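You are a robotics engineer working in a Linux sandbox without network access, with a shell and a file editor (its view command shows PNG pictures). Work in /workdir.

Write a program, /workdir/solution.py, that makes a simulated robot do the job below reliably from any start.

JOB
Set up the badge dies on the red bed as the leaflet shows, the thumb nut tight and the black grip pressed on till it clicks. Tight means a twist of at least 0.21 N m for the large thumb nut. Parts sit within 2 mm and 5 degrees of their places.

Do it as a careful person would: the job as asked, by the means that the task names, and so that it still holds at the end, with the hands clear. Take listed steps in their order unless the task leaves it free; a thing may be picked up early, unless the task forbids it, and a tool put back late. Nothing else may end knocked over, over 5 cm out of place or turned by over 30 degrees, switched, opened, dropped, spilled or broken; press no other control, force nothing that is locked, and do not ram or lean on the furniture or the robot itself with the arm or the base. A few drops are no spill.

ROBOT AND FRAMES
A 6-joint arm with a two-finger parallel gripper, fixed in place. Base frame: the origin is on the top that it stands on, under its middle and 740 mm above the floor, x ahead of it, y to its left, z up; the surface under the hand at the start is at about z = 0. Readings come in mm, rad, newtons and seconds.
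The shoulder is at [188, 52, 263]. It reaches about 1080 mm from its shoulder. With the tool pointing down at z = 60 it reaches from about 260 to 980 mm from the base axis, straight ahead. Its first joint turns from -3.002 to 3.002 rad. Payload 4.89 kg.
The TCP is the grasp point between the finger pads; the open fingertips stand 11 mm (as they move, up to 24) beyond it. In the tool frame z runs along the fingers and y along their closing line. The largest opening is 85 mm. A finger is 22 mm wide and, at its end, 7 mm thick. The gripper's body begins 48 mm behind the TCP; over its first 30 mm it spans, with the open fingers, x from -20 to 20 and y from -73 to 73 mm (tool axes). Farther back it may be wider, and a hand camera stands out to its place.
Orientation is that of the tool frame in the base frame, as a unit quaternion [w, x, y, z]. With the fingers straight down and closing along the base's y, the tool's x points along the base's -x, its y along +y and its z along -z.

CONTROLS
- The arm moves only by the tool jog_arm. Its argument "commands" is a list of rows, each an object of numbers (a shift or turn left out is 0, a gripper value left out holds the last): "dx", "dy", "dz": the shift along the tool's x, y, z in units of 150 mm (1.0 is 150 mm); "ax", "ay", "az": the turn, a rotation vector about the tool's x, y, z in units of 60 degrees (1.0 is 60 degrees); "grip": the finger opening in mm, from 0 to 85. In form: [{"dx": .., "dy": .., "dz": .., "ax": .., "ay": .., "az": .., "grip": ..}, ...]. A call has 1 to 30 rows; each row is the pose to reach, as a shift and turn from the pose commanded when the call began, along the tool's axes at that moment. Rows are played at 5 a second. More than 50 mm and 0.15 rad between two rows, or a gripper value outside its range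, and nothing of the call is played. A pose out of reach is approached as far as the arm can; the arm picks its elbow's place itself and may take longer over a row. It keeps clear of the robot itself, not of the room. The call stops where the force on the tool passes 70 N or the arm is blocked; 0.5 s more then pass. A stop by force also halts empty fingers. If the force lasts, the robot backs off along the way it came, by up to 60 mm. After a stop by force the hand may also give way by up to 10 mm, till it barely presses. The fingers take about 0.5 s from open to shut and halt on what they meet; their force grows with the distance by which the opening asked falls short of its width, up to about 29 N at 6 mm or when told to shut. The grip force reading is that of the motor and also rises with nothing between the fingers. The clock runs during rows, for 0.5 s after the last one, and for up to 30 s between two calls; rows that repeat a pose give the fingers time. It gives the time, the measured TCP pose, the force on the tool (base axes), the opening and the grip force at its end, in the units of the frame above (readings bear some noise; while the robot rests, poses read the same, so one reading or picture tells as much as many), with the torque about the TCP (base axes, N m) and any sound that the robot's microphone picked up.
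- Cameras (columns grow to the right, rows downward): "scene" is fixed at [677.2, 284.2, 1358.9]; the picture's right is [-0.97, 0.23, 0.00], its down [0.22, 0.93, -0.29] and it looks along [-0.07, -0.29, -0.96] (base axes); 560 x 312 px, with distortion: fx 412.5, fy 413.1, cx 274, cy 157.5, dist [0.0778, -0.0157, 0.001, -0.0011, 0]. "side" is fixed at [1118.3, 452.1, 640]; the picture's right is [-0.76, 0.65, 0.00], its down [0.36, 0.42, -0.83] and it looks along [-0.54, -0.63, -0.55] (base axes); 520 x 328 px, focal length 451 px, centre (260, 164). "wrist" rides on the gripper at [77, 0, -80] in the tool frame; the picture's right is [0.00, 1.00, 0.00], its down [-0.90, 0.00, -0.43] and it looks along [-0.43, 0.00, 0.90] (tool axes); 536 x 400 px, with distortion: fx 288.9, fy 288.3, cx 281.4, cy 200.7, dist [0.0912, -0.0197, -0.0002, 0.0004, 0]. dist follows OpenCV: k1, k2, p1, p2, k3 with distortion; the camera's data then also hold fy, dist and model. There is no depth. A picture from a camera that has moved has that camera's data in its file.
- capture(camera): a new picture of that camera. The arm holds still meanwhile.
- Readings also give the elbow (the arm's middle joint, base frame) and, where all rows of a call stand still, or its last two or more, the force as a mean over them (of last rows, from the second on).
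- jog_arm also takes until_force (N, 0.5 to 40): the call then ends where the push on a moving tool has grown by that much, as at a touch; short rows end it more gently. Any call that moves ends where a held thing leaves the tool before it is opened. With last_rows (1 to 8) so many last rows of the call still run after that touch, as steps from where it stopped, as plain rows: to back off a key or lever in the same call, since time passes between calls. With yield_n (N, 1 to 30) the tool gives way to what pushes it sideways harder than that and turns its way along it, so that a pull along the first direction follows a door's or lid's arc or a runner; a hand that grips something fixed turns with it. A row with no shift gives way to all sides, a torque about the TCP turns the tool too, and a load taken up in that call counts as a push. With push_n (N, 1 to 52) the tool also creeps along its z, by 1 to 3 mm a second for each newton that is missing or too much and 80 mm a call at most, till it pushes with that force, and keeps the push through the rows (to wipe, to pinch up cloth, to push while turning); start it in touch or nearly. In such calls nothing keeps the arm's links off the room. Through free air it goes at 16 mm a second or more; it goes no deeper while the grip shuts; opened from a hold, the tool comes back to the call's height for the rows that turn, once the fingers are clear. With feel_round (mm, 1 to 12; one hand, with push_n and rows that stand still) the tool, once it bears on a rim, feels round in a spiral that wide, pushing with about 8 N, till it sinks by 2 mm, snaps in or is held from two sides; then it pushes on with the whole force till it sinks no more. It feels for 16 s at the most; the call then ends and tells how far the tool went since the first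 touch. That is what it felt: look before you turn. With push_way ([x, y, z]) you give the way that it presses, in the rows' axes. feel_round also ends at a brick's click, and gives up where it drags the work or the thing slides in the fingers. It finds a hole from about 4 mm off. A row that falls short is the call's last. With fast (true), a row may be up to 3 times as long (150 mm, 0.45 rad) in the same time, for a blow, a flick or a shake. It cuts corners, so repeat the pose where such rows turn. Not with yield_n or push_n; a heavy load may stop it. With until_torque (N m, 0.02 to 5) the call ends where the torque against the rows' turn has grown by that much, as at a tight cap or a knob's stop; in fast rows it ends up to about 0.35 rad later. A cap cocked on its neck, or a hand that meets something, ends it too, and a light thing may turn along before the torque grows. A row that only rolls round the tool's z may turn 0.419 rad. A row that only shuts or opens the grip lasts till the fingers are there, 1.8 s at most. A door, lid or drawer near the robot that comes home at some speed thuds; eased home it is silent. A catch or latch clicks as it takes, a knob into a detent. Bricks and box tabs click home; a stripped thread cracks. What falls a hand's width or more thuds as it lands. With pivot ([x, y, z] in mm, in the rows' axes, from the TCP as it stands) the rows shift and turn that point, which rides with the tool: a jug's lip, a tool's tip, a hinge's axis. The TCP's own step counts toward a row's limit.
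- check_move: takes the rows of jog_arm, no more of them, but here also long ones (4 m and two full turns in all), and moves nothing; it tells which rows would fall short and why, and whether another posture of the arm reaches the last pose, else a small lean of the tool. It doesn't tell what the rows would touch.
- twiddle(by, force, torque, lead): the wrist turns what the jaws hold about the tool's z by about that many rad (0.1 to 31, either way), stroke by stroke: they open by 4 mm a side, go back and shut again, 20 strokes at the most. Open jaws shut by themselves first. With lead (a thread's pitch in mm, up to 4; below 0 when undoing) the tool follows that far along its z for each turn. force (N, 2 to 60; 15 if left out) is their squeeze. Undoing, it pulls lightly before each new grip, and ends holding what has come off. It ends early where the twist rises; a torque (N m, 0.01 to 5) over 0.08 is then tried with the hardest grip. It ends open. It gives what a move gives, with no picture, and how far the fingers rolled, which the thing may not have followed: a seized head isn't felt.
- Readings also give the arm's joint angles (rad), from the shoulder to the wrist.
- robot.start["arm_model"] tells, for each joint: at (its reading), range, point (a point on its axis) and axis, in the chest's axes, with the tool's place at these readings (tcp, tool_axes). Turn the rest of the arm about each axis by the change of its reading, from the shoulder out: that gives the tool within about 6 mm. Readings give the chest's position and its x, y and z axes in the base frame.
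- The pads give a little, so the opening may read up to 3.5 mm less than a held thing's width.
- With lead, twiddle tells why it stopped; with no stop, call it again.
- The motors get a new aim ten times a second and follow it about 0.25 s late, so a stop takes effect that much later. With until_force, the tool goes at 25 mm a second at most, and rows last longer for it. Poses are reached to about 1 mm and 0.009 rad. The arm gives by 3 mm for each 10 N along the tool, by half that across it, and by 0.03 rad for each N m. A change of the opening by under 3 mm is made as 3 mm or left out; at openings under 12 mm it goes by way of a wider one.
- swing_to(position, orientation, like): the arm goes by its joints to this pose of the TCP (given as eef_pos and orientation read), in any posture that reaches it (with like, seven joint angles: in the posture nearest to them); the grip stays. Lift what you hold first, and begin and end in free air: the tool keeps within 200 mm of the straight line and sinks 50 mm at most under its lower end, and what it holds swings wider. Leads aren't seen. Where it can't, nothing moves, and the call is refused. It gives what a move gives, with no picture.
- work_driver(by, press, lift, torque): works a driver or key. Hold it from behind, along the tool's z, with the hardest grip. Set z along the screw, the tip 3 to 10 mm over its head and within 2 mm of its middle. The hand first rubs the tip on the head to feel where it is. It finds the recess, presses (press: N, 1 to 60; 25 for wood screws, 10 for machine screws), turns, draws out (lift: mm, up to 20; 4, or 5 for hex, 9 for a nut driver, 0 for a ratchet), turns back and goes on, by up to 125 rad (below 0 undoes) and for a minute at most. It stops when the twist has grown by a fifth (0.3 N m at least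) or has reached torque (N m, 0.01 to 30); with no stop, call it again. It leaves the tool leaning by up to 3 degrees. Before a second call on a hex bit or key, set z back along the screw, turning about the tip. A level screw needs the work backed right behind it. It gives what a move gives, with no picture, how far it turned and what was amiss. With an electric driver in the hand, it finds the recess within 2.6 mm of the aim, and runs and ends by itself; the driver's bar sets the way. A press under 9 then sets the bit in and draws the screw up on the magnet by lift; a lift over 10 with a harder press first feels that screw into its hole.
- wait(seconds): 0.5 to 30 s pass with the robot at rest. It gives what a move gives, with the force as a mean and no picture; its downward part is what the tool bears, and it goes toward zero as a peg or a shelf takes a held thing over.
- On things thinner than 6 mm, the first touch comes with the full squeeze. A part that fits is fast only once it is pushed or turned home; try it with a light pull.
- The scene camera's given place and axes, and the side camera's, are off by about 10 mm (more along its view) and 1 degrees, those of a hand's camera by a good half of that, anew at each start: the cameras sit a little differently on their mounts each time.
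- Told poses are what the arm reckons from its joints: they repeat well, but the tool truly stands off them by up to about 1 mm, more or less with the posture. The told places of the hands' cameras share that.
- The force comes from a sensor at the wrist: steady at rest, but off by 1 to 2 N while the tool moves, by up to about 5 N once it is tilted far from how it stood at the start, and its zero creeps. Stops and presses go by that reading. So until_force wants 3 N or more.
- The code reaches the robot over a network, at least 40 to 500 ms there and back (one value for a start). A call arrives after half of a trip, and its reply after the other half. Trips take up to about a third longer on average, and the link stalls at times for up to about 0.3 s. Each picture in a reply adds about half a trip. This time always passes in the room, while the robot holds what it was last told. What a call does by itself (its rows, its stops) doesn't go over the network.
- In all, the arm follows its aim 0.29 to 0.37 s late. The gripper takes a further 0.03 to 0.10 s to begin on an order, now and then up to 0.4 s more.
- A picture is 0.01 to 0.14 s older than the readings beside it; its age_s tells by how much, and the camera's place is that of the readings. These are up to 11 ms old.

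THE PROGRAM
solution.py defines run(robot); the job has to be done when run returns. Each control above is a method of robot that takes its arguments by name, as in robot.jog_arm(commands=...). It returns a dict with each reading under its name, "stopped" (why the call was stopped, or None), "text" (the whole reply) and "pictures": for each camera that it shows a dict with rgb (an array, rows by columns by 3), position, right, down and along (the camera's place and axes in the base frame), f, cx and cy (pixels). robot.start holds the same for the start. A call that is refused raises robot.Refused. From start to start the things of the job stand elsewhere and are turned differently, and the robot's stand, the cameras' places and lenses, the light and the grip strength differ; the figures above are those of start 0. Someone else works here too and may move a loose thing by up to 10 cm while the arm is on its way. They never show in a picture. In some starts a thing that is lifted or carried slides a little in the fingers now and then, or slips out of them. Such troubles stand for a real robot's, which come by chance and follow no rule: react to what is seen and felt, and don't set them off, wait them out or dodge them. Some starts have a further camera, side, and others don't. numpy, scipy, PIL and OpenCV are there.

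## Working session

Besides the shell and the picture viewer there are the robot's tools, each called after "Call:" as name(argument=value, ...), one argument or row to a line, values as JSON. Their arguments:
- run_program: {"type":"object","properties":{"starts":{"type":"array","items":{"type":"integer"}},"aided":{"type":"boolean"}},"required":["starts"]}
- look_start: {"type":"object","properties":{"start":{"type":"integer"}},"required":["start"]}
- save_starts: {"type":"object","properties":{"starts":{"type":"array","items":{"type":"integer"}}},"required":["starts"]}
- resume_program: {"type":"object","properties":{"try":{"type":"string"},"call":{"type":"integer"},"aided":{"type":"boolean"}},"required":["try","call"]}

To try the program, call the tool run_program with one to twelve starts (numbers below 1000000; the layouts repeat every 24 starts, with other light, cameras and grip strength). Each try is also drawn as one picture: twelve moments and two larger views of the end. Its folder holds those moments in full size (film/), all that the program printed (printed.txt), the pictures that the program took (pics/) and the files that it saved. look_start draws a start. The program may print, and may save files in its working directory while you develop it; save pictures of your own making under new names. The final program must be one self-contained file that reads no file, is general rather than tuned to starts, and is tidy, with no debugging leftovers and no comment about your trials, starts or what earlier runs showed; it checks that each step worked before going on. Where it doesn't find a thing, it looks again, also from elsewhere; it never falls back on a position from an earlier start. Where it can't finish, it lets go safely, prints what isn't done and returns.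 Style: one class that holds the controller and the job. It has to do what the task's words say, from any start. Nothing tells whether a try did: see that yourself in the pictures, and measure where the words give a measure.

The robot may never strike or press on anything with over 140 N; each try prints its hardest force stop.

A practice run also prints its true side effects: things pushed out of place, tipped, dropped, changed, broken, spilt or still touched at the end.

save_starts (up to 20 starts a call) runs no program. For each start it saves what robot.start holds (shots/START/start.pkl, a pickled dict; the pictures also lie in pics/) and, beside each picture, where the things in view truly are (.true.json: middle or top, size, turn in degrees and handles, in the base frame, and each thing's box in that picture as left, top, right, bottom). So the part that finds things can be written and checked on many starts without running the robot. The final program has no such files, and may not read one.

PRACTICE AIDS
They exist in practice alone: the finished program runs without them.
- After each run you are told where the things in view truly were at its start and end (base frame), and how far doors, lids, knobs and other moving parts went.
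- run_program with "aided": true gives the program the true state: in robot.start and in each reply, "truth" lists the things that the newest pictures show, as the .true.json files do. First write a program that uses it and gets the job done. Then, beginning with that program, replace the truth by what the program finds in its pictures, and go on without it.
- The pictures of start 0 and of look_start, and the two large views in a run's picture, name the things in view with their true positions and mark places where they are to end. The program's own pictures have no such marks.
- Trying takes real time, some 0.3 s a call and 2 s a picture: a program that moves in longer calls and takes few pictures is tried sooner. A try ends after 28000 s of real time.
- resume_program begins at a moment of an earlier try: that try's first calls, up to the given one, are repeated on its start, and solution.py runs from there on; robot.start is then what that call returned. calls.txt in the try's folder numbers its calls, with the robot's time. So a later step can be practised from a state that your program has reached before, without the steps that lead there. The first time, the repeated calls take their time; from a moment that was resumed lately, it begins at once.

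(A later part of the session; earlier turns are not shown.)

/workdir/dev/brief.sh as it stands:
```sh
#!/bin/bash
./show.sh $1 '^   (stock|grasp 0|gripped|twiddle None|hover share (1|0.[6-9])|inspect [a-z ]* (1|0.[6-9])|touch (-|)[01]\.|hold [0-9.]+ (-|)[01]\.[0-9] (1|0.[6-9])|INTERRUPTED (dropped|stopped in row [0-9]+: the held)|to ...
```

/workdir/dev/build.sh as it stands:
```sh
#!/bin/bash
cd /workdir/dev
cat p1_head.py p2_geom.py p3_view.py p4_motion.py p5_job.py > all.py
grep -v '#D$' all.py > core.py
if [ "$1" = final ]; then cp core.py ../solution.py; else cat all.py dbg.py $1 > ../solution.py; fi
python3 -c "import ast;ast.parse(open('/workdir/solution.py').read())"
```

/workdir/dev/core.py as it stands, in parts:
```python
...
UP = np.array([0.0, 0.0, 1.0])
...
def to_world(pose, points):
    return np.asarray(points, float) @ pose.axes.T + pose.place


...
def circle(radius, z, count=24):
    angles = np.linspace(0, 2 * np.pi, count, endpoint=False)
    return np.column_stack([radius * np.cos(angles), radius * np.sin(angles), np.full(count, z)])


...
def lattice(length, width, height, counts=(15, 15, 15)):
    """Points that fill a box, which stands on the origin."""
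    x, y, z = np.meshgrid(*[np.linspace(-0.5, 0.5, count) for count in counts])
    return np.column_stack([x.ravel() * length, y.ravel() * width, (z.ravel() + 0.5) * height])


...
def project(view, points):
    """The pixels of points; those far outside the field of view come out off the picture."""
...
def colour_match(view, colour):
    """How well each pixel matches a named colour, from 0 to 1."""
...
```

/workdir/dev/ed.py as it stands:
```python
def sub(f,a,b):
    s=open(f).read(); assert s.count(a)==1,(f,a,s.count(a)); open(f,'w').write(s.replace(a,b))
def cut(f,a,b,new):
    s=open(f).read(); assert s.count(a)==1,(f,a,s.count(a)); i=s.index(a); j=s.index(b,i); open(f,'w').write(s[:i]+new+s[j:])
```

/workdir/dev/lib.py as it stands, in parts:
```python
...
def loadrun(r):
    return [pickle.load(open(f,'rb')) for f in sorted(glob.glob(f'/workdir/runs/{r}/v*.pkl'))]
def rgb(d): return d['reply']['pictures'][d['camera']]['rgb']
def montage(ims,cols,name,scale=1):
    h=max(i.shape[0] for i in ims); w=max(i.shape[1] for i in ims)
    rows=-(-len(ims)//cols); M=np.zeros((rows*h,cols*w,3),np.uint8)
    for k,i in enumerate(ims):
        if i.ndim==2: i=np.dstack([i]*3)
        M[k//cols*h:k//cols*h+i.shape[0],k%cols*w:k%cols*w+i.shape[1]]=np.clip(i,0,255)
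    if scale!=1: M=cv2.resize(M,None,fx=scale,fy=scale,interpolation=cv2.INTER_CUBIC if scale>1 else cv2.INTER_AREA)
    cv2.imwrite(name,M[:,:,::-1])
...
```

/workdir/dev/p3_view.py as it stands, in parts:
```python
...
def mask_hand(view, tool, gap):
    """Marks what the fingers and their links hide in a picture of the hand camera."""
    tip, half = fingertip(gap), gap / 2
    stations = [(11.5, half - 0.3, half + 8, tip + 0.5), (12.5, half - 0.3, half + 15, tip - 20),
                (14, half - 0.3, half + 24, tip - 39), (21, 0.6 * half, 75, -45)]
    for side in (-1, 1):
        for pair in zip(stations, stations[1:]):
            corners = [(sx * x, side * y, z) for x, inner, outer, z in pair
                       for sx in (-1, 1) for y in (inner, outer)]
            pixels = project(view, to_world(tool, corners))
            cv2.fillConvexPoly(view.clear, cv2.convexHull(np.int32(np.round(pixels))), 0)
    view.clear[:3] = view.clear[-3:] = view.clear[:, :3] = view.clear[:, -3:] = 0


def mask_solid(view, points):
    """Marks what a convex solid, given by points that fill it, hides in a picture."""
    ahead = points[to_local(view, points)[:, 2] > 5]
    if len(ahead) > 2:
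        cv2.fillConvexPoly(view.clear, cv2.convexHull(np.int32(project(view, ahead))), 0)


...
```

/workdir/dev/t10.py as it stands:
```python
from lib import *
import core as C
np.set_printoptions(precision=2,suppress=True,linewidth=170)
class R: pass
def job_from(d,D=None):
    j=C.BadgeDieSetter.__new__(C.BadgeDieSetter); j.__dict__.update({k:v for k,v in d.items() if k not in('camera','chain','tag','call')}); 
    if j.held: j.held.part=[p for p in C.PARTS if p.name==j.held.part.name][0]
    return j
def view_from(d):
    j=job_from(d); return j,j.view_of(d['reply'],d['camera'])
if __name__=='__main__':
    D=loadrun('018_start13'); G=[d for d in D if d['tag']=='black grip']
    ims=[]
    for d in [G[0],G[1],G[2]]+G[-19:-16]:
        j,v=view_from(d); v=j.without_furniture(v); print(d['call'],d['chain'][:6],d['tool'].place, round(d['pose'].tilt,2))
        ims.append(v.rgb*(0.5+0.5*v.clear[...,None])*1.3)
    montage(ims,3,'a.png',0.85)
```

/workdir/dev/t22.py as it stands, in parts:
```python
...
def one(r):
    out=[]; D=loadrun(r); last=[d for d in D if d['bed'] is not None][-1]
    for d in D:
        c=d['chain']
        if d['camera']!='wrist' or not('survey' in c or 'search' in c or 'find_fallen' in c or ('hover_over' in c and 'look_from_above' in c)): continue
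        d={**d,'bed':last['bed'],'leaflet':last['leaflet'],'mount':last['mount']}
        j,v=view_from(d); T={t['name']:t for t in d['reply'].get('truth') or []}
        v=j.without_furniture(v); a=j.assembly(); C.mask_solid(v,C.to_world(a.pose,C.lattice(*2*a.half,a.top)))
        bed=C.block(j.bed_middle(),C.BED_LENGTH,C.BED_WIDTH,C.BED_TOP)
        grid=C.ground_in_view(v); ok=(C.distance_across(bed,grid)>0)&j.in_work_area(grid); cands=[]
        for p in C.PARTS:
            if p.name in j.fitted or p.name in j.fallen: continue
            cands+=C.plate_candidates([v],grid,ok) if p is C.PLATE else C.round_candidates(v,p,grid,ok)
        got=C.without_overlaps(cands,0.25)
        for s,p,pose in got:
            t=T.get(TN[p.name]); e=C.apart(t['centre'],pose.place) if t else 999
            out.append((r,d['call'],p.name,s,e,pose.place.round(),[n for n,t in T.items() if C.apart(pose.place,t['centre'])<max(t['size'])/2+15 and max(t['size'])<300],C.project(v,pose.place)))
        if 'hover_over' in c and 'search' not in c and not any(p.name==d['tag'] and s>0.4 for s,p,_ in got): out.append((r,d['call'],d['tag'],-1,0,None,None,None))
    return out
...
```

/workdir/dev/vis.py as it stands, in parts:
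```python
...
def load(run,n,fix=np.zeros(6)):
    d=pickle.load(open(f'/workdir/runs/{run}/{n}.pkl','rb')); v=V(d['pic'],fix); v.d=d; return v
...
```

```bash
cd /workdir/dev && sed -i "s/out=\[\]; D=loadrun(r); last=/out=[]; D=loadrun(r)[:110]\n    if len(D)<5: return []\n    last=/; s/Pool(8)/Pool(2)/" t22.py && time python3 t22.py '01[78]_*' '020_*'
```

```text
plate 63 [1.45 1.48 1.69 1.85]
nylon collar 69 [0.36 0.48 0.78 0.9 ]
thumb nut 99 [0.33 0.44 0.49 0.69]
flat die 99 [0.28 0.36 0.62 0.84]
cupped die 142 [0.3  0.47 0.63 0.81]
blue ring 154 [0.28 0.43 0.61 0.87]
green ring 73 [0.33 0.42 0.67 0.92]
black grip 123 [0.45 0.49 0.57 0.77]
FALSE ('017_start10', 47, 'thumb nut') 0.48 130 [ 906. -386.    0.] ['cupped die']
FALSE ('017_start12', 24, 'thumb nut') 0.45 428 [904. -19.   0.] ['cupped die']
FALSE ('017_start6', 79, 'black grip') 0.41 565 [ 359. -284.    0.] ['blue die ring']
FALSE ('020_start0', 171, 'flat die') 0.37 172 [ 191. -306.    0.] []
FALSE ('020_start13', 259, 'blue ring') 0.93 999 [ 708. -250.    0.] []
FALSE ('020_start13', 259, 'cupped die') 0.75 999 [ 844. -105.    0.] []
FALSE ('020_start13', 261, 'blue ring') 0.9 999 [ 708. -250.    0.] []
FALSE ('020_start13', 263, 'cupped die') 0.87 999 [ 844. -104.    0.] []
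FALSE ('020_start13', 265, 'blue ring') 0.96 999 [ 708. -250.    0.] []
FALSE ('020_start13', 267, 'cupped die') 0.89 999 [ 844. -104.    0.] []
FALSE ('020_start13', 267, 'blue ring') 0.81 999 [ 708. -250.    0.] []
FALSE ('020_start3', 23, 'black grip') 0.75 367 [ 676. -406.    0.] []
FALSE ('020_start3', 41, 'black grip') 0.75 408 [ 730. -314.    0.] []
FALSE ('020_start3', 47, 'black grip') 0.72 434 [572.  46.   0.] []
FALSE ('020_start3', 47, 'thumb nut') 0.37 12 [ 761. -299.    0.] ['large thumb nut']
FALSE ('020_start3', 49, 'black grip') 0.85 365 [ 675. -399.    0.] []
FALSE ('020_start3', 69, 'black grip') 0.69 733 [1048. -206.    0.] []
FALSE ('020_start3', 83, 'black grip') 0.6 644 [ 941. -485.    0.] []
FALSE ('020_start3', 87, 'black grip') 0.8 444 [ 760. -239.    0.] []
FALSE ('020_start3', 87, 'thumb nut') 0.38 16 [ 758. -298.    0.] ['large thumb nut']
FALSE ('020_start3', 89, 'black grip') 0.69 200 [ 395. -124.    0.] []
FALSE ('020_start3', 91, 'black grip') 0.7 385 [546.   3.   0.] []
FALSE ('020_start3', 107, 'black grip') 0.7 427 [ 748. -337.    0.] []
FALSE ('020_start3', 109, 'black grip') 0.68 253 [ 501. -131.    0.] ['flat die']
FALSE ('020_start3', 111, 'black grip') 0.85 326 [530. -58.   0.] []
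FALSE ('020_start3', 113, 'black grip') 0.75 474 [ 793. -355.    0.] []
FALSE ('020_start3', 147, 'black grip') 0.75 652 [ 950. -484.    0.] []
FALSE ('020_start3', 151, 'black grip') 0.8 443 [ 761. -250.    0.] []
FALSE ('020_start3', 153, 'black grip') 0.73 206 [ 414. -126.    0.] []
FALSE ('020_start3', 155, 'black grip') 0.7 377 [554. -13.   0.] []
FALSE ('020_start3', 168, 'black grip') 0.55 631 [ 897. -570.    0.] []
FALSE ('020_start3', 172, 'black grip') 0.85 405 [ 727. -328.    0.] []
FALSE ('020_start3', 174, 'black grip') 0.64 146 [ 373. -173.    0.] ['green die ring']
FALSE ('020_start3', 176, 'black grip') 0.8 337 [556. -68.   0.] []
FALSE ('020_start3', 178, 'black grip') 0.75 463 [ 767. -437.    0.] []
FALSE ('020_start3', 202, 'black grip') 0.85 450 [ 754. -182.    0.] ['cupped die']
FALSE ('020_start3', 217, 'black grip') 0.75 366 [ 675. -407.    0.] []
FALSE ('020_start3', 219, 'black grip') 0.7 561 [830. -72.   0.] []
FALSE ('020_start3', 221, 'black grip') 0.75 293 [434. -40.   0.] []
FALSE ('020_start3', 223, 'black grip') 0.65 465 [524. 109.   0.] []
FALSE ('020_start3', 225, 'black grip') 0.85 592 [ 895. -164.    0.] []
FALSE ('020_start3', 238, 'black grip') 0.75 360 [ 668. -412.    0.] []
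FALSE ('020_start3', 240, 'black grip') 0.75 547 [819. -82.   0.] []
FALSE ('020_start3', 242, 'black grip') 0.7 297 [439. -37.   0.] []
FALSE ('020_start3', 244, 'black grip') 0.7 462 [520. 107.   0.] []
FALSE ('020_start3', 247, 'black grip') 0.7 462 [ 773. -409.    0.] []
FALSE ('020_start3', 265, 'black grip') 0.7 730 [1038. -166.    0.] []
FALSE ('020_start3', 280, 'black grip') 0.68 654 [ 976. -328.    0.] []
FALSE ('020_start3', 282, 'black grip') 0.75 347 [ 654. -410.    0.] []
FALSE ('020_start3', 284, 'black grip') 0.75 503 [778. -96.   0.] []
FALSE ('020_start3', 287, 'black grip') 0.75 245 [380. -72.   0.] []
FALSE ('020_start3', 290, 'black grip') 0.7 455 [516. 102.   0.] []
FALSE ('020_start3', 292, 'black grip') 0.75 490 [633.  69.   0.] []
FALSE ('020_start3', 310, 'black grip') 0.75 562 [ 882. -357.    0.] []
FALSE ('020_start3', 327, 'black grip') 0.85 513 [ 833. -264.    0.] []
FALSE ('020_start3', 329, 'black grip') 0.75 282 [ 522. -111.    0.] []
FALSE ('020_start3', 331, 'black grip') 0.75 470 [701. -31.   0.] []
FALSE ('020_start3', 347, 'black grip') 0.7 608 [ 929. -275.    0.] []
real	3m22.826s
user	4m50.809s
sys	0m11.398s
```

```bash
cd /workdir/dev && cat > t23.py <<'E'
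from t10 import *
res=pickle.load(open('/tmp/t22.pkl','rb')); ims=[]
for x in res:
    if x[0]=='020_start3' and x[2]=='black grip' and x[1] in (23,41,47):
        d=pickle.load(open(f'/workdir/runs/{x[0]}/v{x[1]:03d}.pkl','rb')); j,v=view_from(d); im=v.rgb.copy(); cv2.circle(im,tuple(map(int,x[7])),14,(255,0,255),1); ims+= [im,255*C.colour_match(v,'black')]; print(x, v.rgb[int(x[7][1]),int(x[7][0])], v.tones[int(x[7][1]),int(x[7][0])])
montage(ims,2,'a.png')
E
python3 t23.py
```

```text
('020_start3', 23, 'black grip', 0.7492504566907883, 366.5911558208892, array([ 676., -406.,    0.]), [], array([300.92, 384.74])) [22. 17. 11.] [-0.07  0.16 -1.55]
('020_start3', 41, 'black grip', 0.74675452709198, 407.8936518169714, array([ 730., -314.,    0.]), [], array([293.82, 385.36])) [21. 16.  7.] [-0.04 -0.03 -1.69]
('020_start3', 47, 'black grip', 0.7188418060541153, 434.36910401801356, array([572.,  46.,   0.]), [], array([293.57, 385.39])) [26. 21. 13.] [-0.07  0.1  -1.54]
```

View /workdir/dev/a.png

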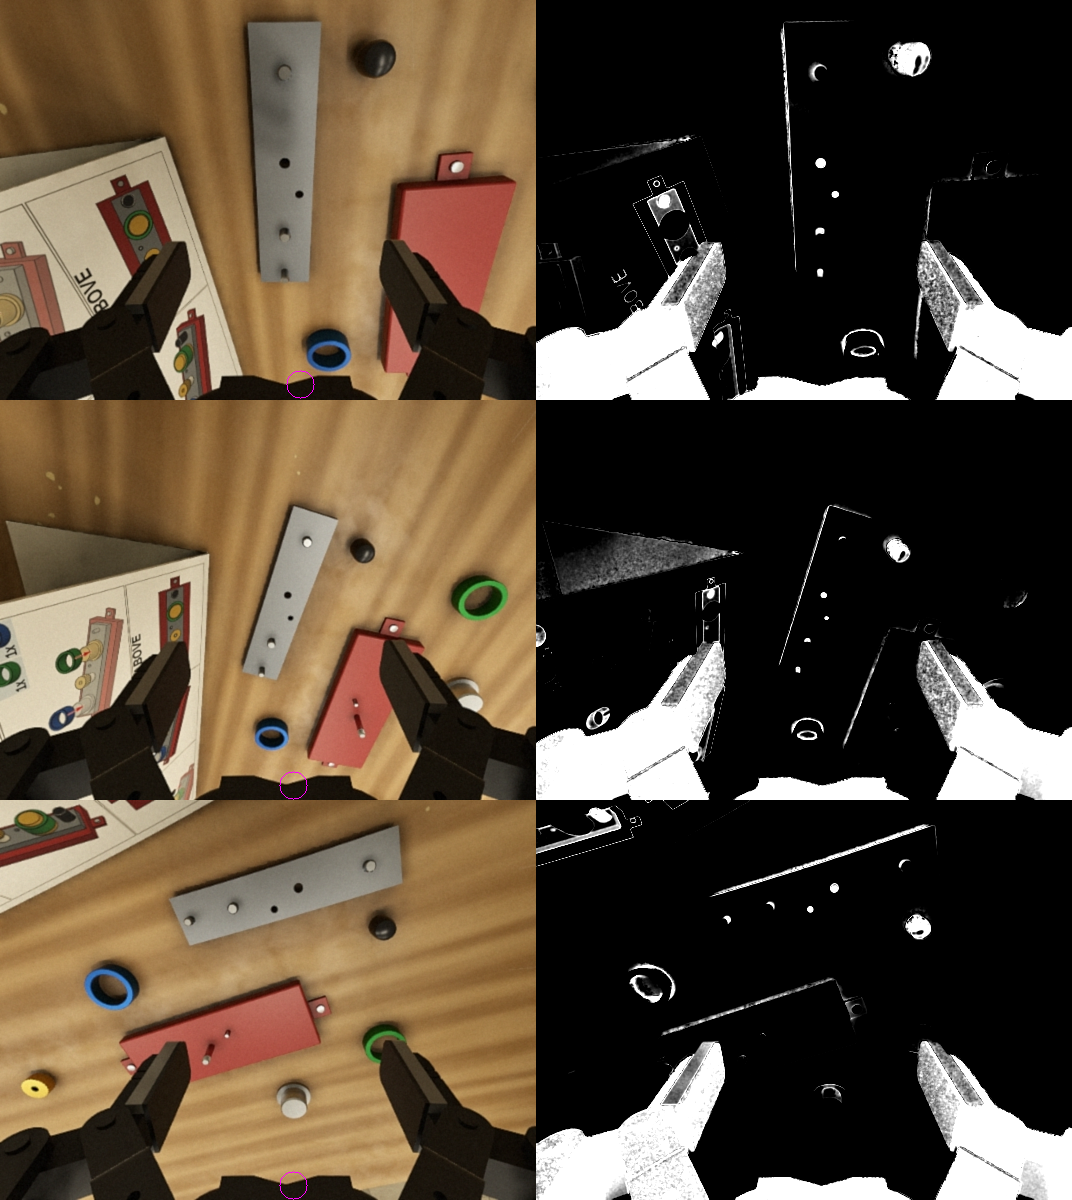

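```bash
cd /workdir/dev && python3 - <<'E'
from ed import *
sub('p3_view.py','''    """Marks what the fingers and their links hide in a picture of the hand camera."""''','''    """Marks what the fingers, their links and the palm hide in a picture of the hand camera."""''')
sub('p3_view.py','''    view.clear[:3] = view.clear[-3:]''','''    mask_solid(view, to_world(tool, lattice(44, 90, 10, (2, 9, 2)) - UP * 80))
    view.clear[:3] = view.clear[-3:]''')
E
./build.sh; cat > t23.py <<'E'
from t10 import *
ims=[]
for r,c in (('020_start3',23),('020_start3',41),('018_start13',None),('017_start4',None)):
    d=pickle.load(open(f'/workdir/runs/{r}/v{c:03d}.pkl','rb')) if c else loadrun(r)[12]; j,v=view_from(d); print(v.centre,v.focal,j.mount); ims+= [np.clip(v.rgb*1.5,0,255)*(v.clear[...,None]*0.3+0.7)+(1-v.clear[...,None])*[0,0,60]]
montage(ims,2,'a.png')
E
python3 t23.py
```

```text
[281.4 200.7] [288.9 288.3] [  0.81   4.08 -17.92  -0.01  -0.01   0.01]
[281.4 200.7] [288.9 288.3] [  0.81   4.08 -17.92  -0.01  -0.01   0.01]
[281.4 200.7] [288.9 288.3] [-2.5  -2.86  9.57 -0.01 -0.01 -0.  ]
[281.4 200.7] [288.9 288.3] [-1.37 -5.95 -3.84 -0.01  0.01  0.01]
```

View /workdir/dev/a.png

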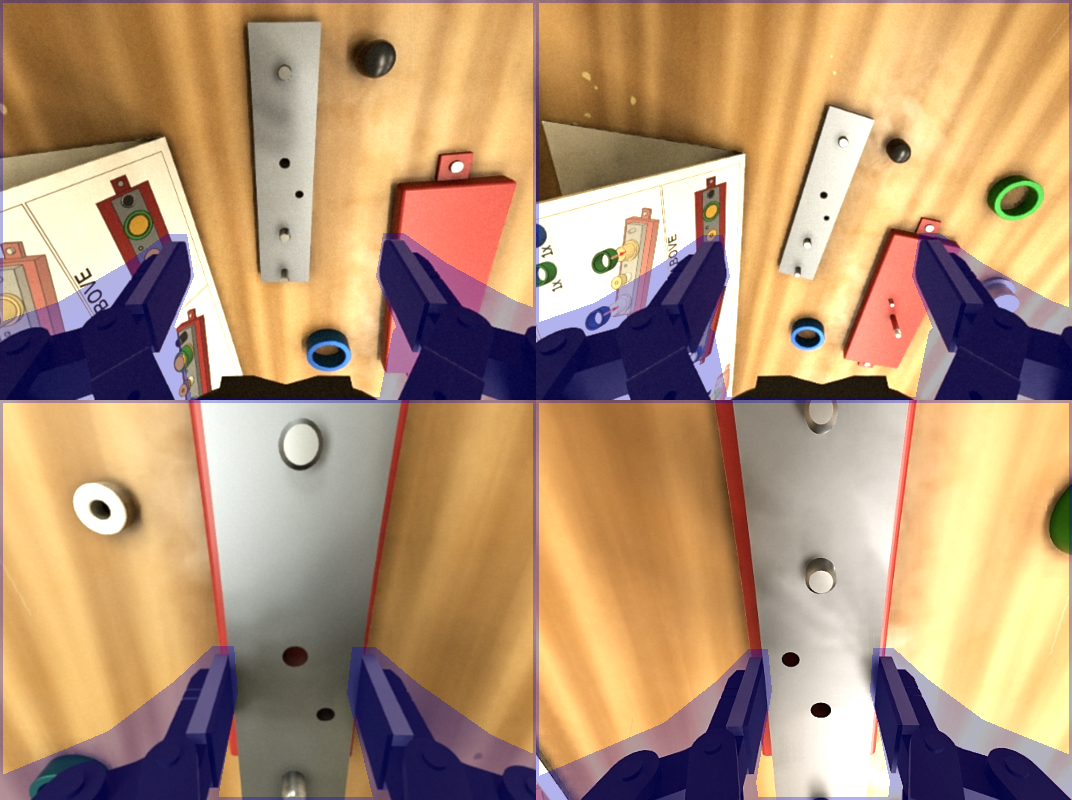

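```bash
cd /workdir/dev && cat > /tmp/q.py <<'E'
import sys; sys.path.insert(0,'/workdir/dev')
from t10 import *
d=pickle.load(open(f'/workdir/runs/020_start3/v023.pkl','rb')); j,v=view_from(d)
for x in (-20,0,20,30):
    for z in (-75,-70,-65,-60,-55,-48): print(x,z,C.project(v,C.to_world(v.tool,[[x,-20,z],[x,20,z]])).round().tolist())
for r in sorted(glob.glob('/workdir/runs/01[78]*')):
    f=sorted(glob.glob(r+'/v*.pkl'))[-1]; print(r[-11:],pickle.load(open(f,'rb'))['mount'])
E
python3 /tmp/q.py
```

```text
-20 -75 [[184.0, 616.0], [390.0, 618.0]]
-20 -70 [[191.0, 575.0], [382.0, 576.0]]
-20 -65 [[198.0, 538.0], [375.0, 539.0]]
-20 -60 [[203.0, 506.0], [369.0, 507.0]]
-20 -55 [[208.0, 478.0], [363.0, 479.0]]
-20 -48 [[214.0, 444.0], [356.0, 445.0]]
0 -75 [[167.0, 576.0], [407.0, 578.0]]
0 -70 [[177.0, 531.0], [396.0, 532.0]]
0 -65 [[186.0, 493.0], [386.0, 494.0]]
0 -60 [[193.0, 460.0], [378.0, 461.0]]
0 -55 [[199.0, 432.0], [372.0, 433.0]]
0 -48 [[207.0, 399.0], [363.0, 399.0]]
20 -75 [[144.0, 520.0], [429.0, 522.0]]
20 -70 [[158.0, 473.0], [414.0, 474.0]]
20 -65 [[170.0, 434.0], [401.0, 434.0]]
20 -60 [[180.0, 402.0], [391.0, 402.0]]
20 -55 [[188.0, 375.0], [382.0, 375.0]]
20 -48 [[198.0, 344.0], [372.0, 344.0]]
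30 -75 [[129.0, 483.0], [444.0, 484.0]]
30 -70 [[146.0, 435.0], [426.0, 436.0]]
30 -65 [[160.0, 397.0], [411.0, 398.0]]
30 -60 [[172.0, 366.0], [399.0, 367.0]]
30 -55 [[181.0, 341.0], [389.0, 341.0]]
30 -48 [[192.0, 312.0], [378.0, 312.0]]
017_start10 [-3.54  1.07  5.84 -0.01  0.01  0.01]
017_start12 [ 5.92 -5.83 11.46 -0.   -0.    0.  ]
/017_start4 [-1.37 -5.95 -3.84 -0.01  0.01  0.01]
/017_start6 [ 0.99 -4.66  2.2   0.01 -0.01 -0.01]
/017_start7 [-0.46  0.03 -5.4   0.    0.   -0.  ]
/017_start9 [ 1.32  4.29 -7.09 -0.01 -0.   -0.01]
018_start11 [ 2.84  1.33  1.76 -0.01 -0.   -0.01]
018_start13 [-2.5  -2.86  9.57 -0.01 -0.01 -0.  ]
018_start14 [ 0.45 -2.62  9.76  0.   -0.    0.01]
018_start15 [ 8.4   0.19  0.68  0.    0.01 -0.  ]
018_start16 [ -0.35  -4.46 -14.58   0.     0.01   0.  ]
018_start17 [-5.97 -1.73  7.06  0.    0.01 -0.01]
018_start18 [ 4.78  0.7  -5.35  0.01 -0.   -0.  ]
018_start19 [-4.18 -0.95  3.04  0.01  0.01  0.  ]
018_start20 [-3.68  2.44 -0.35  0.    0.01 -0.  ]
018_start21 [ 2.7  -0.57  6.35 -0.01 -0.   -0.  ]
018_start22 [-1.19  3.53 -6.35 -0.   -0.   -0.01]
/018_start8 [0. 0. 0. 0. 0. 0.]
```

```bash
cd /workdir/dev && python3 - <<'E'
from ed import *
sub('p3_view.py','lattice(44, 90, 10, (2, 9, 2)) - UP * 80','lattice(40, 40, 10, (2, 2, 2)) - UP * 63')
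E
./build.sh; ./brief.sh 020_start0; ./brief.sh 020_start8; ./brief.sh 020_start13
```

```text
== /workdir/runs/020_start0
plate
nylon collar
   DROP 5
   fallen spot 0.34 [757. -69.  10.] T[580, -173, 39] y169 t90
   fallen spot 0.24 [ 754. -105.   34.] T[580, -173, 39] y169 t90
   fallen spot 0.24 [773. -81.  10.] T[580, -173, 39] y169 t90
   fallen spot 0.25 [509. 115.  58.] T[580, -173, 39] y169 t90
   fallen spot 0.82 [   6. -493.   58.] T[580, -173, 39] y169 t90
   fallen fit 0.9 [  -3.4 -503.3   44. ] 13 T[580, -173, 39] y169 t90
   ways [(28, 0.3)]
   found [  -3.4 -503.3   44. ] 13 T[580, -173, 39] y169 t90
   rescue 0.6 0.62 36.0 [   5. -503.   56.]
   [119] jog_arm [] stopped in row 2: the held thing left the tool [5.6, -501.9, 81.3] 39.6
   fallen spot 0.8 [   6. -491.   58.] T[580, -173, 39] y169 t90
   fallen fit 0.81 [ -16.4 -500.3   36. ] 17 T[580, -173, 39] y169 t90
   ways [(12, 0.23)]
   found [ -16.4 -500.3   36. ] 17 T[580, -173, 39] y169 t90
   rescue 0.8 -0.75 36.0 [  -7. -504.   47.]
   rescue grip 31.7 [-0.2  0.2  0.4]
   set down 0.1 [ 224. -369.    0.] -0.46 37.6
   fallen spot 0.77 [ 224. -372.   58.] T[580, -173, 39] y169 t90
   fallen fit 0.8 [ 219.7 -368.4   88.5] 8 T[580, -173, 39] y169 t90
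   ways [(3, 0.5)]
   found [ 219.1 -368.6   88.8] 3 T[580, -173, 39] y169 t90
   rescue 0.0 0.0 36.0 [ 219. -369.  104.]
   rescue grip 32.4 [-0.1 -0.2  0.3]
   [160] jog_arm [] stopped in row 6: the held thing left the tool [219.0, -368.5, 129.3] 0.0
   fallen spot 0.79 [ 222. -372.   58.] T[580, -173, 39] y169 t90
   fallen fit 0.81 [ 219.5 -368.    88.5] 4 T[580, -173, 39] y169 t90
   ways [(2, 0.53)]
   found [ 219.3 -368.2   88.7] 2 T[580, -173, 39] y169 t90
   rescue 0.0 0.0 36.0 [ 219. -368.  104.]
   rescue grip 31.7 [0.4 0.1 0.5]
   set down 0.0 [ 404. -264.    0.] -0.0 12.0
   fallen spot 0.77 [ 413. -261.   10.] T[580, -173, 39] y169 t90
   fallen fit 0.83 [ 409.7 -259.4   19.5] 12 T[580, -173, 39] y169 t90
   ways [(10, 0.3)]
   found [ 409.7 -259.4   19.5] 12 T[580, -173, 39] y169 t90
   rescue 0.0 0.0 36.0 [ 410. -259.   35.]
   MET [ 0.5 -0.4 19.6] [0.1, 0.4, 3.0]
   fallen spot 0.76 [ 413. -262.   10.] T[580, -173, 39] y169 t90
   fallen fit 0.82 [ 409.7 -259.4   20. ] 18 T[580, -173, 39] y169 t90
   ways [(13, 0.37)]
   found [ 409.7 -259.4   20. ] 18 T[580, -173, 39] y169 t90
   rescue 0.0 0.0 36.0 [ 410. -259.   35.]
   MET [ 0.8  0.  19.1] [0.4, 0.2, 3.1]
   fallen spot 0.76 [ 413. -262.   10.] T[580, -173, 39] y169 t90
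   fallen fit 0.83 [ 409.7 -259.9   19. ] 15 T[580, -173, 39] y169 t90
   ways [(18, 0.32)]
   found [ 409.7 -259.9   19. ] 15 T[580, -173, 39] y169 t90
   rescue 0.0 0.0 36.0 [ 410. -260.   34.]
   MET [ 0.4 -0.1 19.9] [0.8, 0.0, 2.6]
   fallen spot 0.76 [ 413. -260.   10.] T[580, -173, 39] y169 t90
   fallen fit 0.83 [ 409.7 -259.9   19. ] 14 T[580, -173, 39] y169 t90
   ways [(16, 0.33)]
   found [ 409.7 -259.9   19. ] 14 T[580, -173, 39] y169 t90
   rescue 0.0 0.0 36.0 [ 410. -260.   34.]
   MET [ 0.3 -0.4 20.3] [0.3, 0.6, 2.0]
   fallen spot 0.75 [ 413. -263.   10.] T[580, -173, 39] y169 t90
   fallen fit 0.82 [ 409.7 -259.9   19. ] 17 T[580, -173, 39] y169 t90
   ways [(17, 0.31)]
   found [ 409.7 -259.9   19. ] 17 T[580, -173, 39] y169 t90
   rescue 0.0 0.0 36.0 [ 410. -260.   34.]
   MET [ 0.6  0.  20.1] [0.2, 0.7, 2.3]
   fallen spot 0.76 [ 413. -263.   10.] T[580, -173, 39] y169 t90
   fallen fit 0.82 [ 409.7 -259.9   19.5] 12 T[580, -173, 39] y169 t90
   ways [(17, 0.35)]
   found [ 409.7 -259.9   19.5] 12 T[580, -173, 39] y169 t90
   rescue 0.0 0.0 36.0 [ 410. -260.   35.]
   MET [ 0.  -0.5 19.6] [0.3, 0.5, 2.9]
   fallen spot 0.76 [ 413. -263.   10.] T[580, -173, 39] y169 t90
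   fallen fit 0.82 [ 409.7 -259.9   19.5] 17 T[580, -173, 39] y169 t90
   ways [(17, 0.33)]
   found [ 409.7 -259.9   19.5] 17 T[580, -173, 39] y169 t90
   rescue 0.0 0.0 36.0 [ 410. -260.   35.]
   MET [ 0.1 -0.3 19.7] [0.4, 0.3, 2.1]
   fallen spot 0.75 [ 413. -260.   10.] T[580, -173, 39] y169 t90
   fallen fit 0.83 [ 410.2 -259.9   19. ] 12 T[580, -173, 39] y169 t90
   ways [(14, 0.33)]
   found [ 410.2 -259.9   19. ] 12 T[580, -173, 39] y169 t90
   rescue 0.0 0.0 36.0 [ 410. -260.   34.]
   MET [ 0.2  0.1 20.2] [-0.5, 0.5, 2.4]
   fallen spot 0.76 [ 413. -263.   10.] T[580, -173, 39] y169 t90
   fallen fit 0.83 [ 410.2 -259.9   19. ] 15 T[580, -173, 39] y169 t90
   ways [(13, 0.34)]
   found [ 410.2 -259.9   19. ] 15 T[580, -173, 39] y169 t90
   rescue 0.0 0.0 36.0 [ 410. -260.   34.]
   MET [ 0.3 -0.2 20.2] [0.4, 0.5, 2.3]
FAILED the nylon collar could not be fitted
calls 340 pictures 106 cpu 64 time 963.3
== /workdir/runs/020_start8
plate
   [30] jog_arm [] stopped in row 10: the held thing left the tool [489.4, -155.5, 80.4] 0.0
   fallen spot 0.66 [ 489. -108.   10.] T[461, -111, 12] y-172 t0
   fallen fit 0.83 [ 460.9 -111.     7. ] 1 T[461, -111, 12] y-172 t0
   ways [(1, 0.71), (179, 0.71), (179, 0.82), (1, 0.94)]
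   found [ 461.2 -111.4    6.8] 1 T[461, -111, 12] y-172 t0
   grasp 20.8 tilt 0 opening 54.1
   MET [-0.1 -0.7  4.7] [0.3, 1.6, 2.2]
   grasp 20.5 tilt 0 opening 54.1
   MET [-0.1 -0.7  5.2] [-0.2, 1.2, 1.9]
   grasp 21.0 tilt 0 opening 54.1
   [69] jog_arm [] stopped in row 1: the force on the tool passed its limit at 106 N (the readings are from after the stop) [464.3, -112.6, 36.1] 0.0
   INTERRUPTED the arm fell short
   grasp 26.6 tilt 0 opening 61.1
   MET [ 0.4 -0.6  9.1] [0.1, 0.3, 2.8]
   grasp 26.6 tilt 0 opening 61.1
   MET [ 0.5 -0.8  8.8] [0.4, 1.2, 1.7]
   grasp 26.6 tilt 0 opening 61.1
   MET [ 0.7 -1.9  8.8] [-1.2, 0.4, 2.1]
   grasp 26.6 tilt 0 opening 61.1
   MET [ 0.1 -1.5  8.8] [0.1, 0.7, 2.2]
   grasp 26.6 tilt 0 opening 61.1
   MET [ 0.2 -0.6  8.8] [-0.2, 0.8, 2.3]
   grasp 26.6 tilt 0 opening 61.1
   MET [ 0.1 -1.1  9.2] [0.3, 1.1, 1.7]
   grasp 26.6 tilt 0 opening 61.1
   MET [ 0.6 -0.9  9.3] [-0.9, 0.8, 1.9]
   grasp 26.6 tilt 0 opening 61.1
   MET [ 0.5 -1.1  9. ] [0.3, 1.1, 1.9]
   grasp 26.6 tilt 0 opening 61.1
   MET [-0.1 -0.8  9.1] [0.1, 0.6, 2.4]
FAILED the plate could not be fitted
calls 138 pictures 42 cpu 28 time 297.0
== /workdir/runs/020_start13
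plate
nylon collar
   DROP 43
   fallen spot 0.59 [589. -72.  10.] T[587, -70, 11] y7 t90
   fallen fit 0.47 [587.4 -69.2  12. ] 98 T[587, -70, 11] y7 t90
   ways [(94, 0.73)]
   found [586.6 -70.1  11.8] 86 T[587, -70, 11] y7 t90
   rescue 3.3 0.38 36.0 [586. -63.  29.]
   rescue grip 21.6 [0.1 0.5 0.2]
   set down 0.5 [582. -26.   0.] -1.0 6.2
   fallen spot 0.78 [579. -23.  10.] T[580, -24, 6] y89 t0
   fallen fit 0.51 [579.9 -23.1   7. ] 10 T[580, -24, 6] y89 t0
   ways [(0, 0.92)]
   found [580.  -23.9   6. ] 0 T[580, -24, 6] y89 t0
thumb nut
   DROP 11
   fallen spot 0.71 [635. -46.  10.] T[634, -43, 8] y51 t180
   fallen fit 0.83 [633.9 -43.4   8.5] 174 T[634, -43, 8] y51 t180
   ways [(180, 0.86), (1, 0.77)]
   found [634.1 -43.6   8.1] 180 T[634, -43, 8] y51 t180
   rescue 2.5 -1.0 44.0 [639. -32.  24.]
   rescue grip 28.8 [-0.3  0.1  0.2]
   set down 0.3 [627. -11.   0.] 0.62 -0.3
   fallen spot 0.58 [639. -11.  10.] T[636, -10, 15] y-83 t90
   fallen fit 0.84 [636.4 -10.1  15. ] 90 T[636, -10, 15] y-83 t90
   ways [(90, 0.83), (89, 0.54)]
   found [636.5  -9.9  15.6] 90 T[636, -10, 15] y-83 t90
   rescue 1.2 -0.88 44.0 [648.  -9.  26.]
   rescue grip 28.8 [ 0.  -0.4 -0.4]
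   set down 0.0 [642. -11.   0.] 0.62 6.0
   fallen spot 0.91 [645. -14.  10.] T[644, -11, 8] y-161 t0
   fallen fit 0.94 [643.9 -11.6   8.5] 9 T[644, -11, 8] y-161 t0
   ways [(1, 0.95), (179, 0.58)]
   found [643.7 -11.4   8. ] 1 T[644, -11, 8] y-161 t0
   twiddle tight 0.8
flat die
   grasp 7.5 tilt -0.15 opening 49.6
   set down 0.0 [ 372. -251.    0.] -0.15 -0.3
   DROP 49
   fallen spot 0.98 [ 673. -233.   10.] T[669, -229, 13] y143 t180
   fallen fit 0.73 [ 669.8 -229.2   13. ] 177 T[669, -229, 13] y143 t180
   ways [(173, 0.57)]
   found [ 669.5 -230.8   14.7] 173 T[669, -229, 13] y143 t180
   rescue 1.5 -1.0 60.0 [ 659. -232.   23.]
   rescue grip 44.4 [-0.1  0.1 -0.4]
   set down 0.5 [ 777. -176.    0.] 0.62 -1.3
   fallen spot 0.98 [ 786. -233.   10.] T[669, -229, 13] y143 t180
   fallen fit 0.72 [ 784.4 -229.1   13.5] 175 T[669, -229, 13] y143 t180
   ways [(175, 0.52)]
   found [ 783.9 -230.4   13.9] 175 T[669, -229, 13] y143 t180
   rescue -0.4 -1.0 60.0 [ 783. -220.   23.]
   rescue grip 44.4 [-0.5 -0.1  0.5]
   set down 0.0 [ 777. -176.    0.] 0.62 -3.1
   fallen spot 0.37 [ 777. -161.   10.] T[776, -159, 20] y-157 t107
   fallen fit -0.11 [ 776.4 -158.1   22. ] 96 T[776, -159, 20] y-157 t107
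   fallen spot 0.3 [ 771. -155.   10.] T[776, -159, 20] y-157 t107
   fallen fit -0.02 [ 775.9 -157.1   20.5] 101 T[776, -159, 20] y-157 t107
   fallen spot 0.35 [ 801. -158.   10.] T[776, -159, 20] y-157 t107
   fallen fit -0.08 [ 776.4 -156.1   22. ] 90 T[776, -159, 20] y-157 t107
   fallen spot 0.54 [  71. -534.   58.] T[776, -159, 20] y-157 t107
   [325] jog_arm [] stopped in row 20: the arm was blocked (hand on something outside) [60.8, -525.0, 157.1] 85.1
   SKIPPED stopped in row 20: the arm was blocked (hand on something outside);  [  70.75286918 -533.84607621   20.        ]
   fallen fit 0.02 [  43.8 -577.8   26. ] 60 T[776, -159, 20] y-157 t107
   fallen spot 0.71 [703. 248.  10.] T[776, -159, 20] y-157 t107
   fallen spot 0.69 [1019.  278.   34.] T[776, -159, 20] y-157 t107
   fallen spot 0.41 [382. 218.  22.] T[776, -159, 20] y-157 t107
FAILED the flat die was not found
calls 366 pictures 114 cpu 43 time 877.8
```

```bash
cd /workdir/runs; grep -h -B3 -A4 'jog_arm.*left the tool' 01[5678]*/log.txt 019*/log.txt | grep -E 'left the tool \[|gripped|found|^--|hover share' | cut -c1-150 | head -70; python3 - <<'E'
import json,glob
for n in (0,3,8,13):
    f=sorted(glob.glob(f'/workdir/shots/{n}/pics/*scene.true.json'))
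    if not f: f=sorted(glob.glob(f'/workdir/shots/{n}/**/*scene*.true.json',recursive=True))
    T=json.load(open(f[0])); T=T if isinstance(T,list) else T.get('things',T)
    print(n,[(t['name'],t.get('centre'),t.get('size'),t.get('yaw')) for t in T if not any(k in t['name'] for k in ('die','nut','collar','grip'))])
E
```

```text
   hover share 0.84 0.88 [ 705.8 -285.1    0.1] T[706, -286, 8] y-104 t0
   gripped 47.1 0.73 [-0.64  0.01 24.95]
--
   hover share 0.88 0.79 [ 718.2 -253.9   -0.7] T[719, -253, 8] y-149 t0
   gripped 48.0 0.76 [-0.66 -0.2  25.74]
--
   hover share 1.0 0.88 [ 798.6 -313.1    0.4] T[799, -312, 8] y-164 t0
   gripped 29.7 1.02 [-0.33 -0.06 26.06]
   [72] jog_arm [] stopped in row 10: the held thing left the tool [713.1, -368.6, 62.8] 0.0
--
   hover share 0.71 0.75 [ 934.  -387.5    0.4] T[935, -386, 13] y-136 t0
   gripped 34.7 0.57 [ 5.01  0.09 32.64]
   [144] jog_arm [] stopped in row 15: the held thing left the tool [761.0, -346.1, 69.1] 0.0
--
   hover share 0.82 0.7 [ 903.  -226.1    0.9] T[903, -225, 8] y-3 t0
   gripped 47.9 0.7 [-0.18  0.19 24.24]
   [185] jog_arm [] stopped in row 6: the held thing left the tool [866.1, -223.7, 60.8] 0.0
--
   hover share 0.97 0.99 [477.    8.7   0.6] T[477, 9, 8] y-23 t0
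   gripped 29.6 1.02 [-0.44 -0.54 26.2 ]
   [70] jog_arm [] stopped in row 12: the held thing left the tool [546.4, -60.1, 62.8] 0.0
--
   hover share 0.89 0.94 [ 192.2 -409.1    0.7] T[192, -410, 13] y-112 t0
   gripped 34.8 0.88 [ 0.49  0.06 30.46]
   [104] jog_arm [] stopped in row 6: the held thing left the tool [225.8, -404.7, 67.1] 0.0
--
   hover share 0.97 0.95 [ 787.3 -240.     0.1] T[787, -239, 8] y-122 t0
   gripped 47.6 0.76 [-0.65  0.34 24.86]
   [154] jog_arm [] stopped in row 5: the held thing left the tool [777.3, -251.2, 61.5] 0.0
--
   hover share 1.0 0.99 [ 798.4 -209.7    0.3] T[799, -210, 8] y155 t0
   gripped 30.1 1.0 [-0.17  0.47 26.77]
   [67] jog_arm [] stopped in row 5: the held thing left the tool [782.0, -202.2, 63.9] 0.0
--
   [266] jog_arm [] stopped in row 2: the held thing left the tool [520.7, -179.8, 95.1] 0.0
   [287] jog_arm [] stopped in row 4: the held thing left the tool [524.1, -177.5, 96.8] 0.0
   [312] jog_arm [] stopped in row 4: the held thing left the tool [527.3, -174.8, 94.8] 0.0
   [332] jog_arm [] stopped in row 4: the held thing left the tool [526.8, -172.7, 94.3] 0.0
   [353] jog_arm [] stopped in row 2: the held thing left the tool [522.7, -179.9, 90.6] 0.0
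   [375] jog_arm [] stopped in row 2: the held thing left the tool [522.4, -179.6, 90.6] 0.0
   [396] jog_arm [] stopped in row 4: the held thing left the tool [522.8, -178.6, 95.9] 0.0
0 [('leaflet', [547.0, -479.0, 133.0], [420.0, 193.0, 265.0], -177.0), ('bead tube', [12.0, -390.0, 37.0], [27.0, 27.0, 74.0], 162.0)]
3 [('leaflet', [558.0, -566.0, 133.0], [420.0, 193.0, 265.0], 179.0)]
8 [('bead tube', [-11.0, -485.0, 37.0], [27.0, 27.0, 74.0], 170.0), ('paint bottle', [-23.0, -607.0, 47.0], [33.0, 31.0, 94.0], -147.0), ('leaflet', [600.0, -484.0, 133.0], [420.0, 193.0, 265.0], -173.0)]
13 []
```

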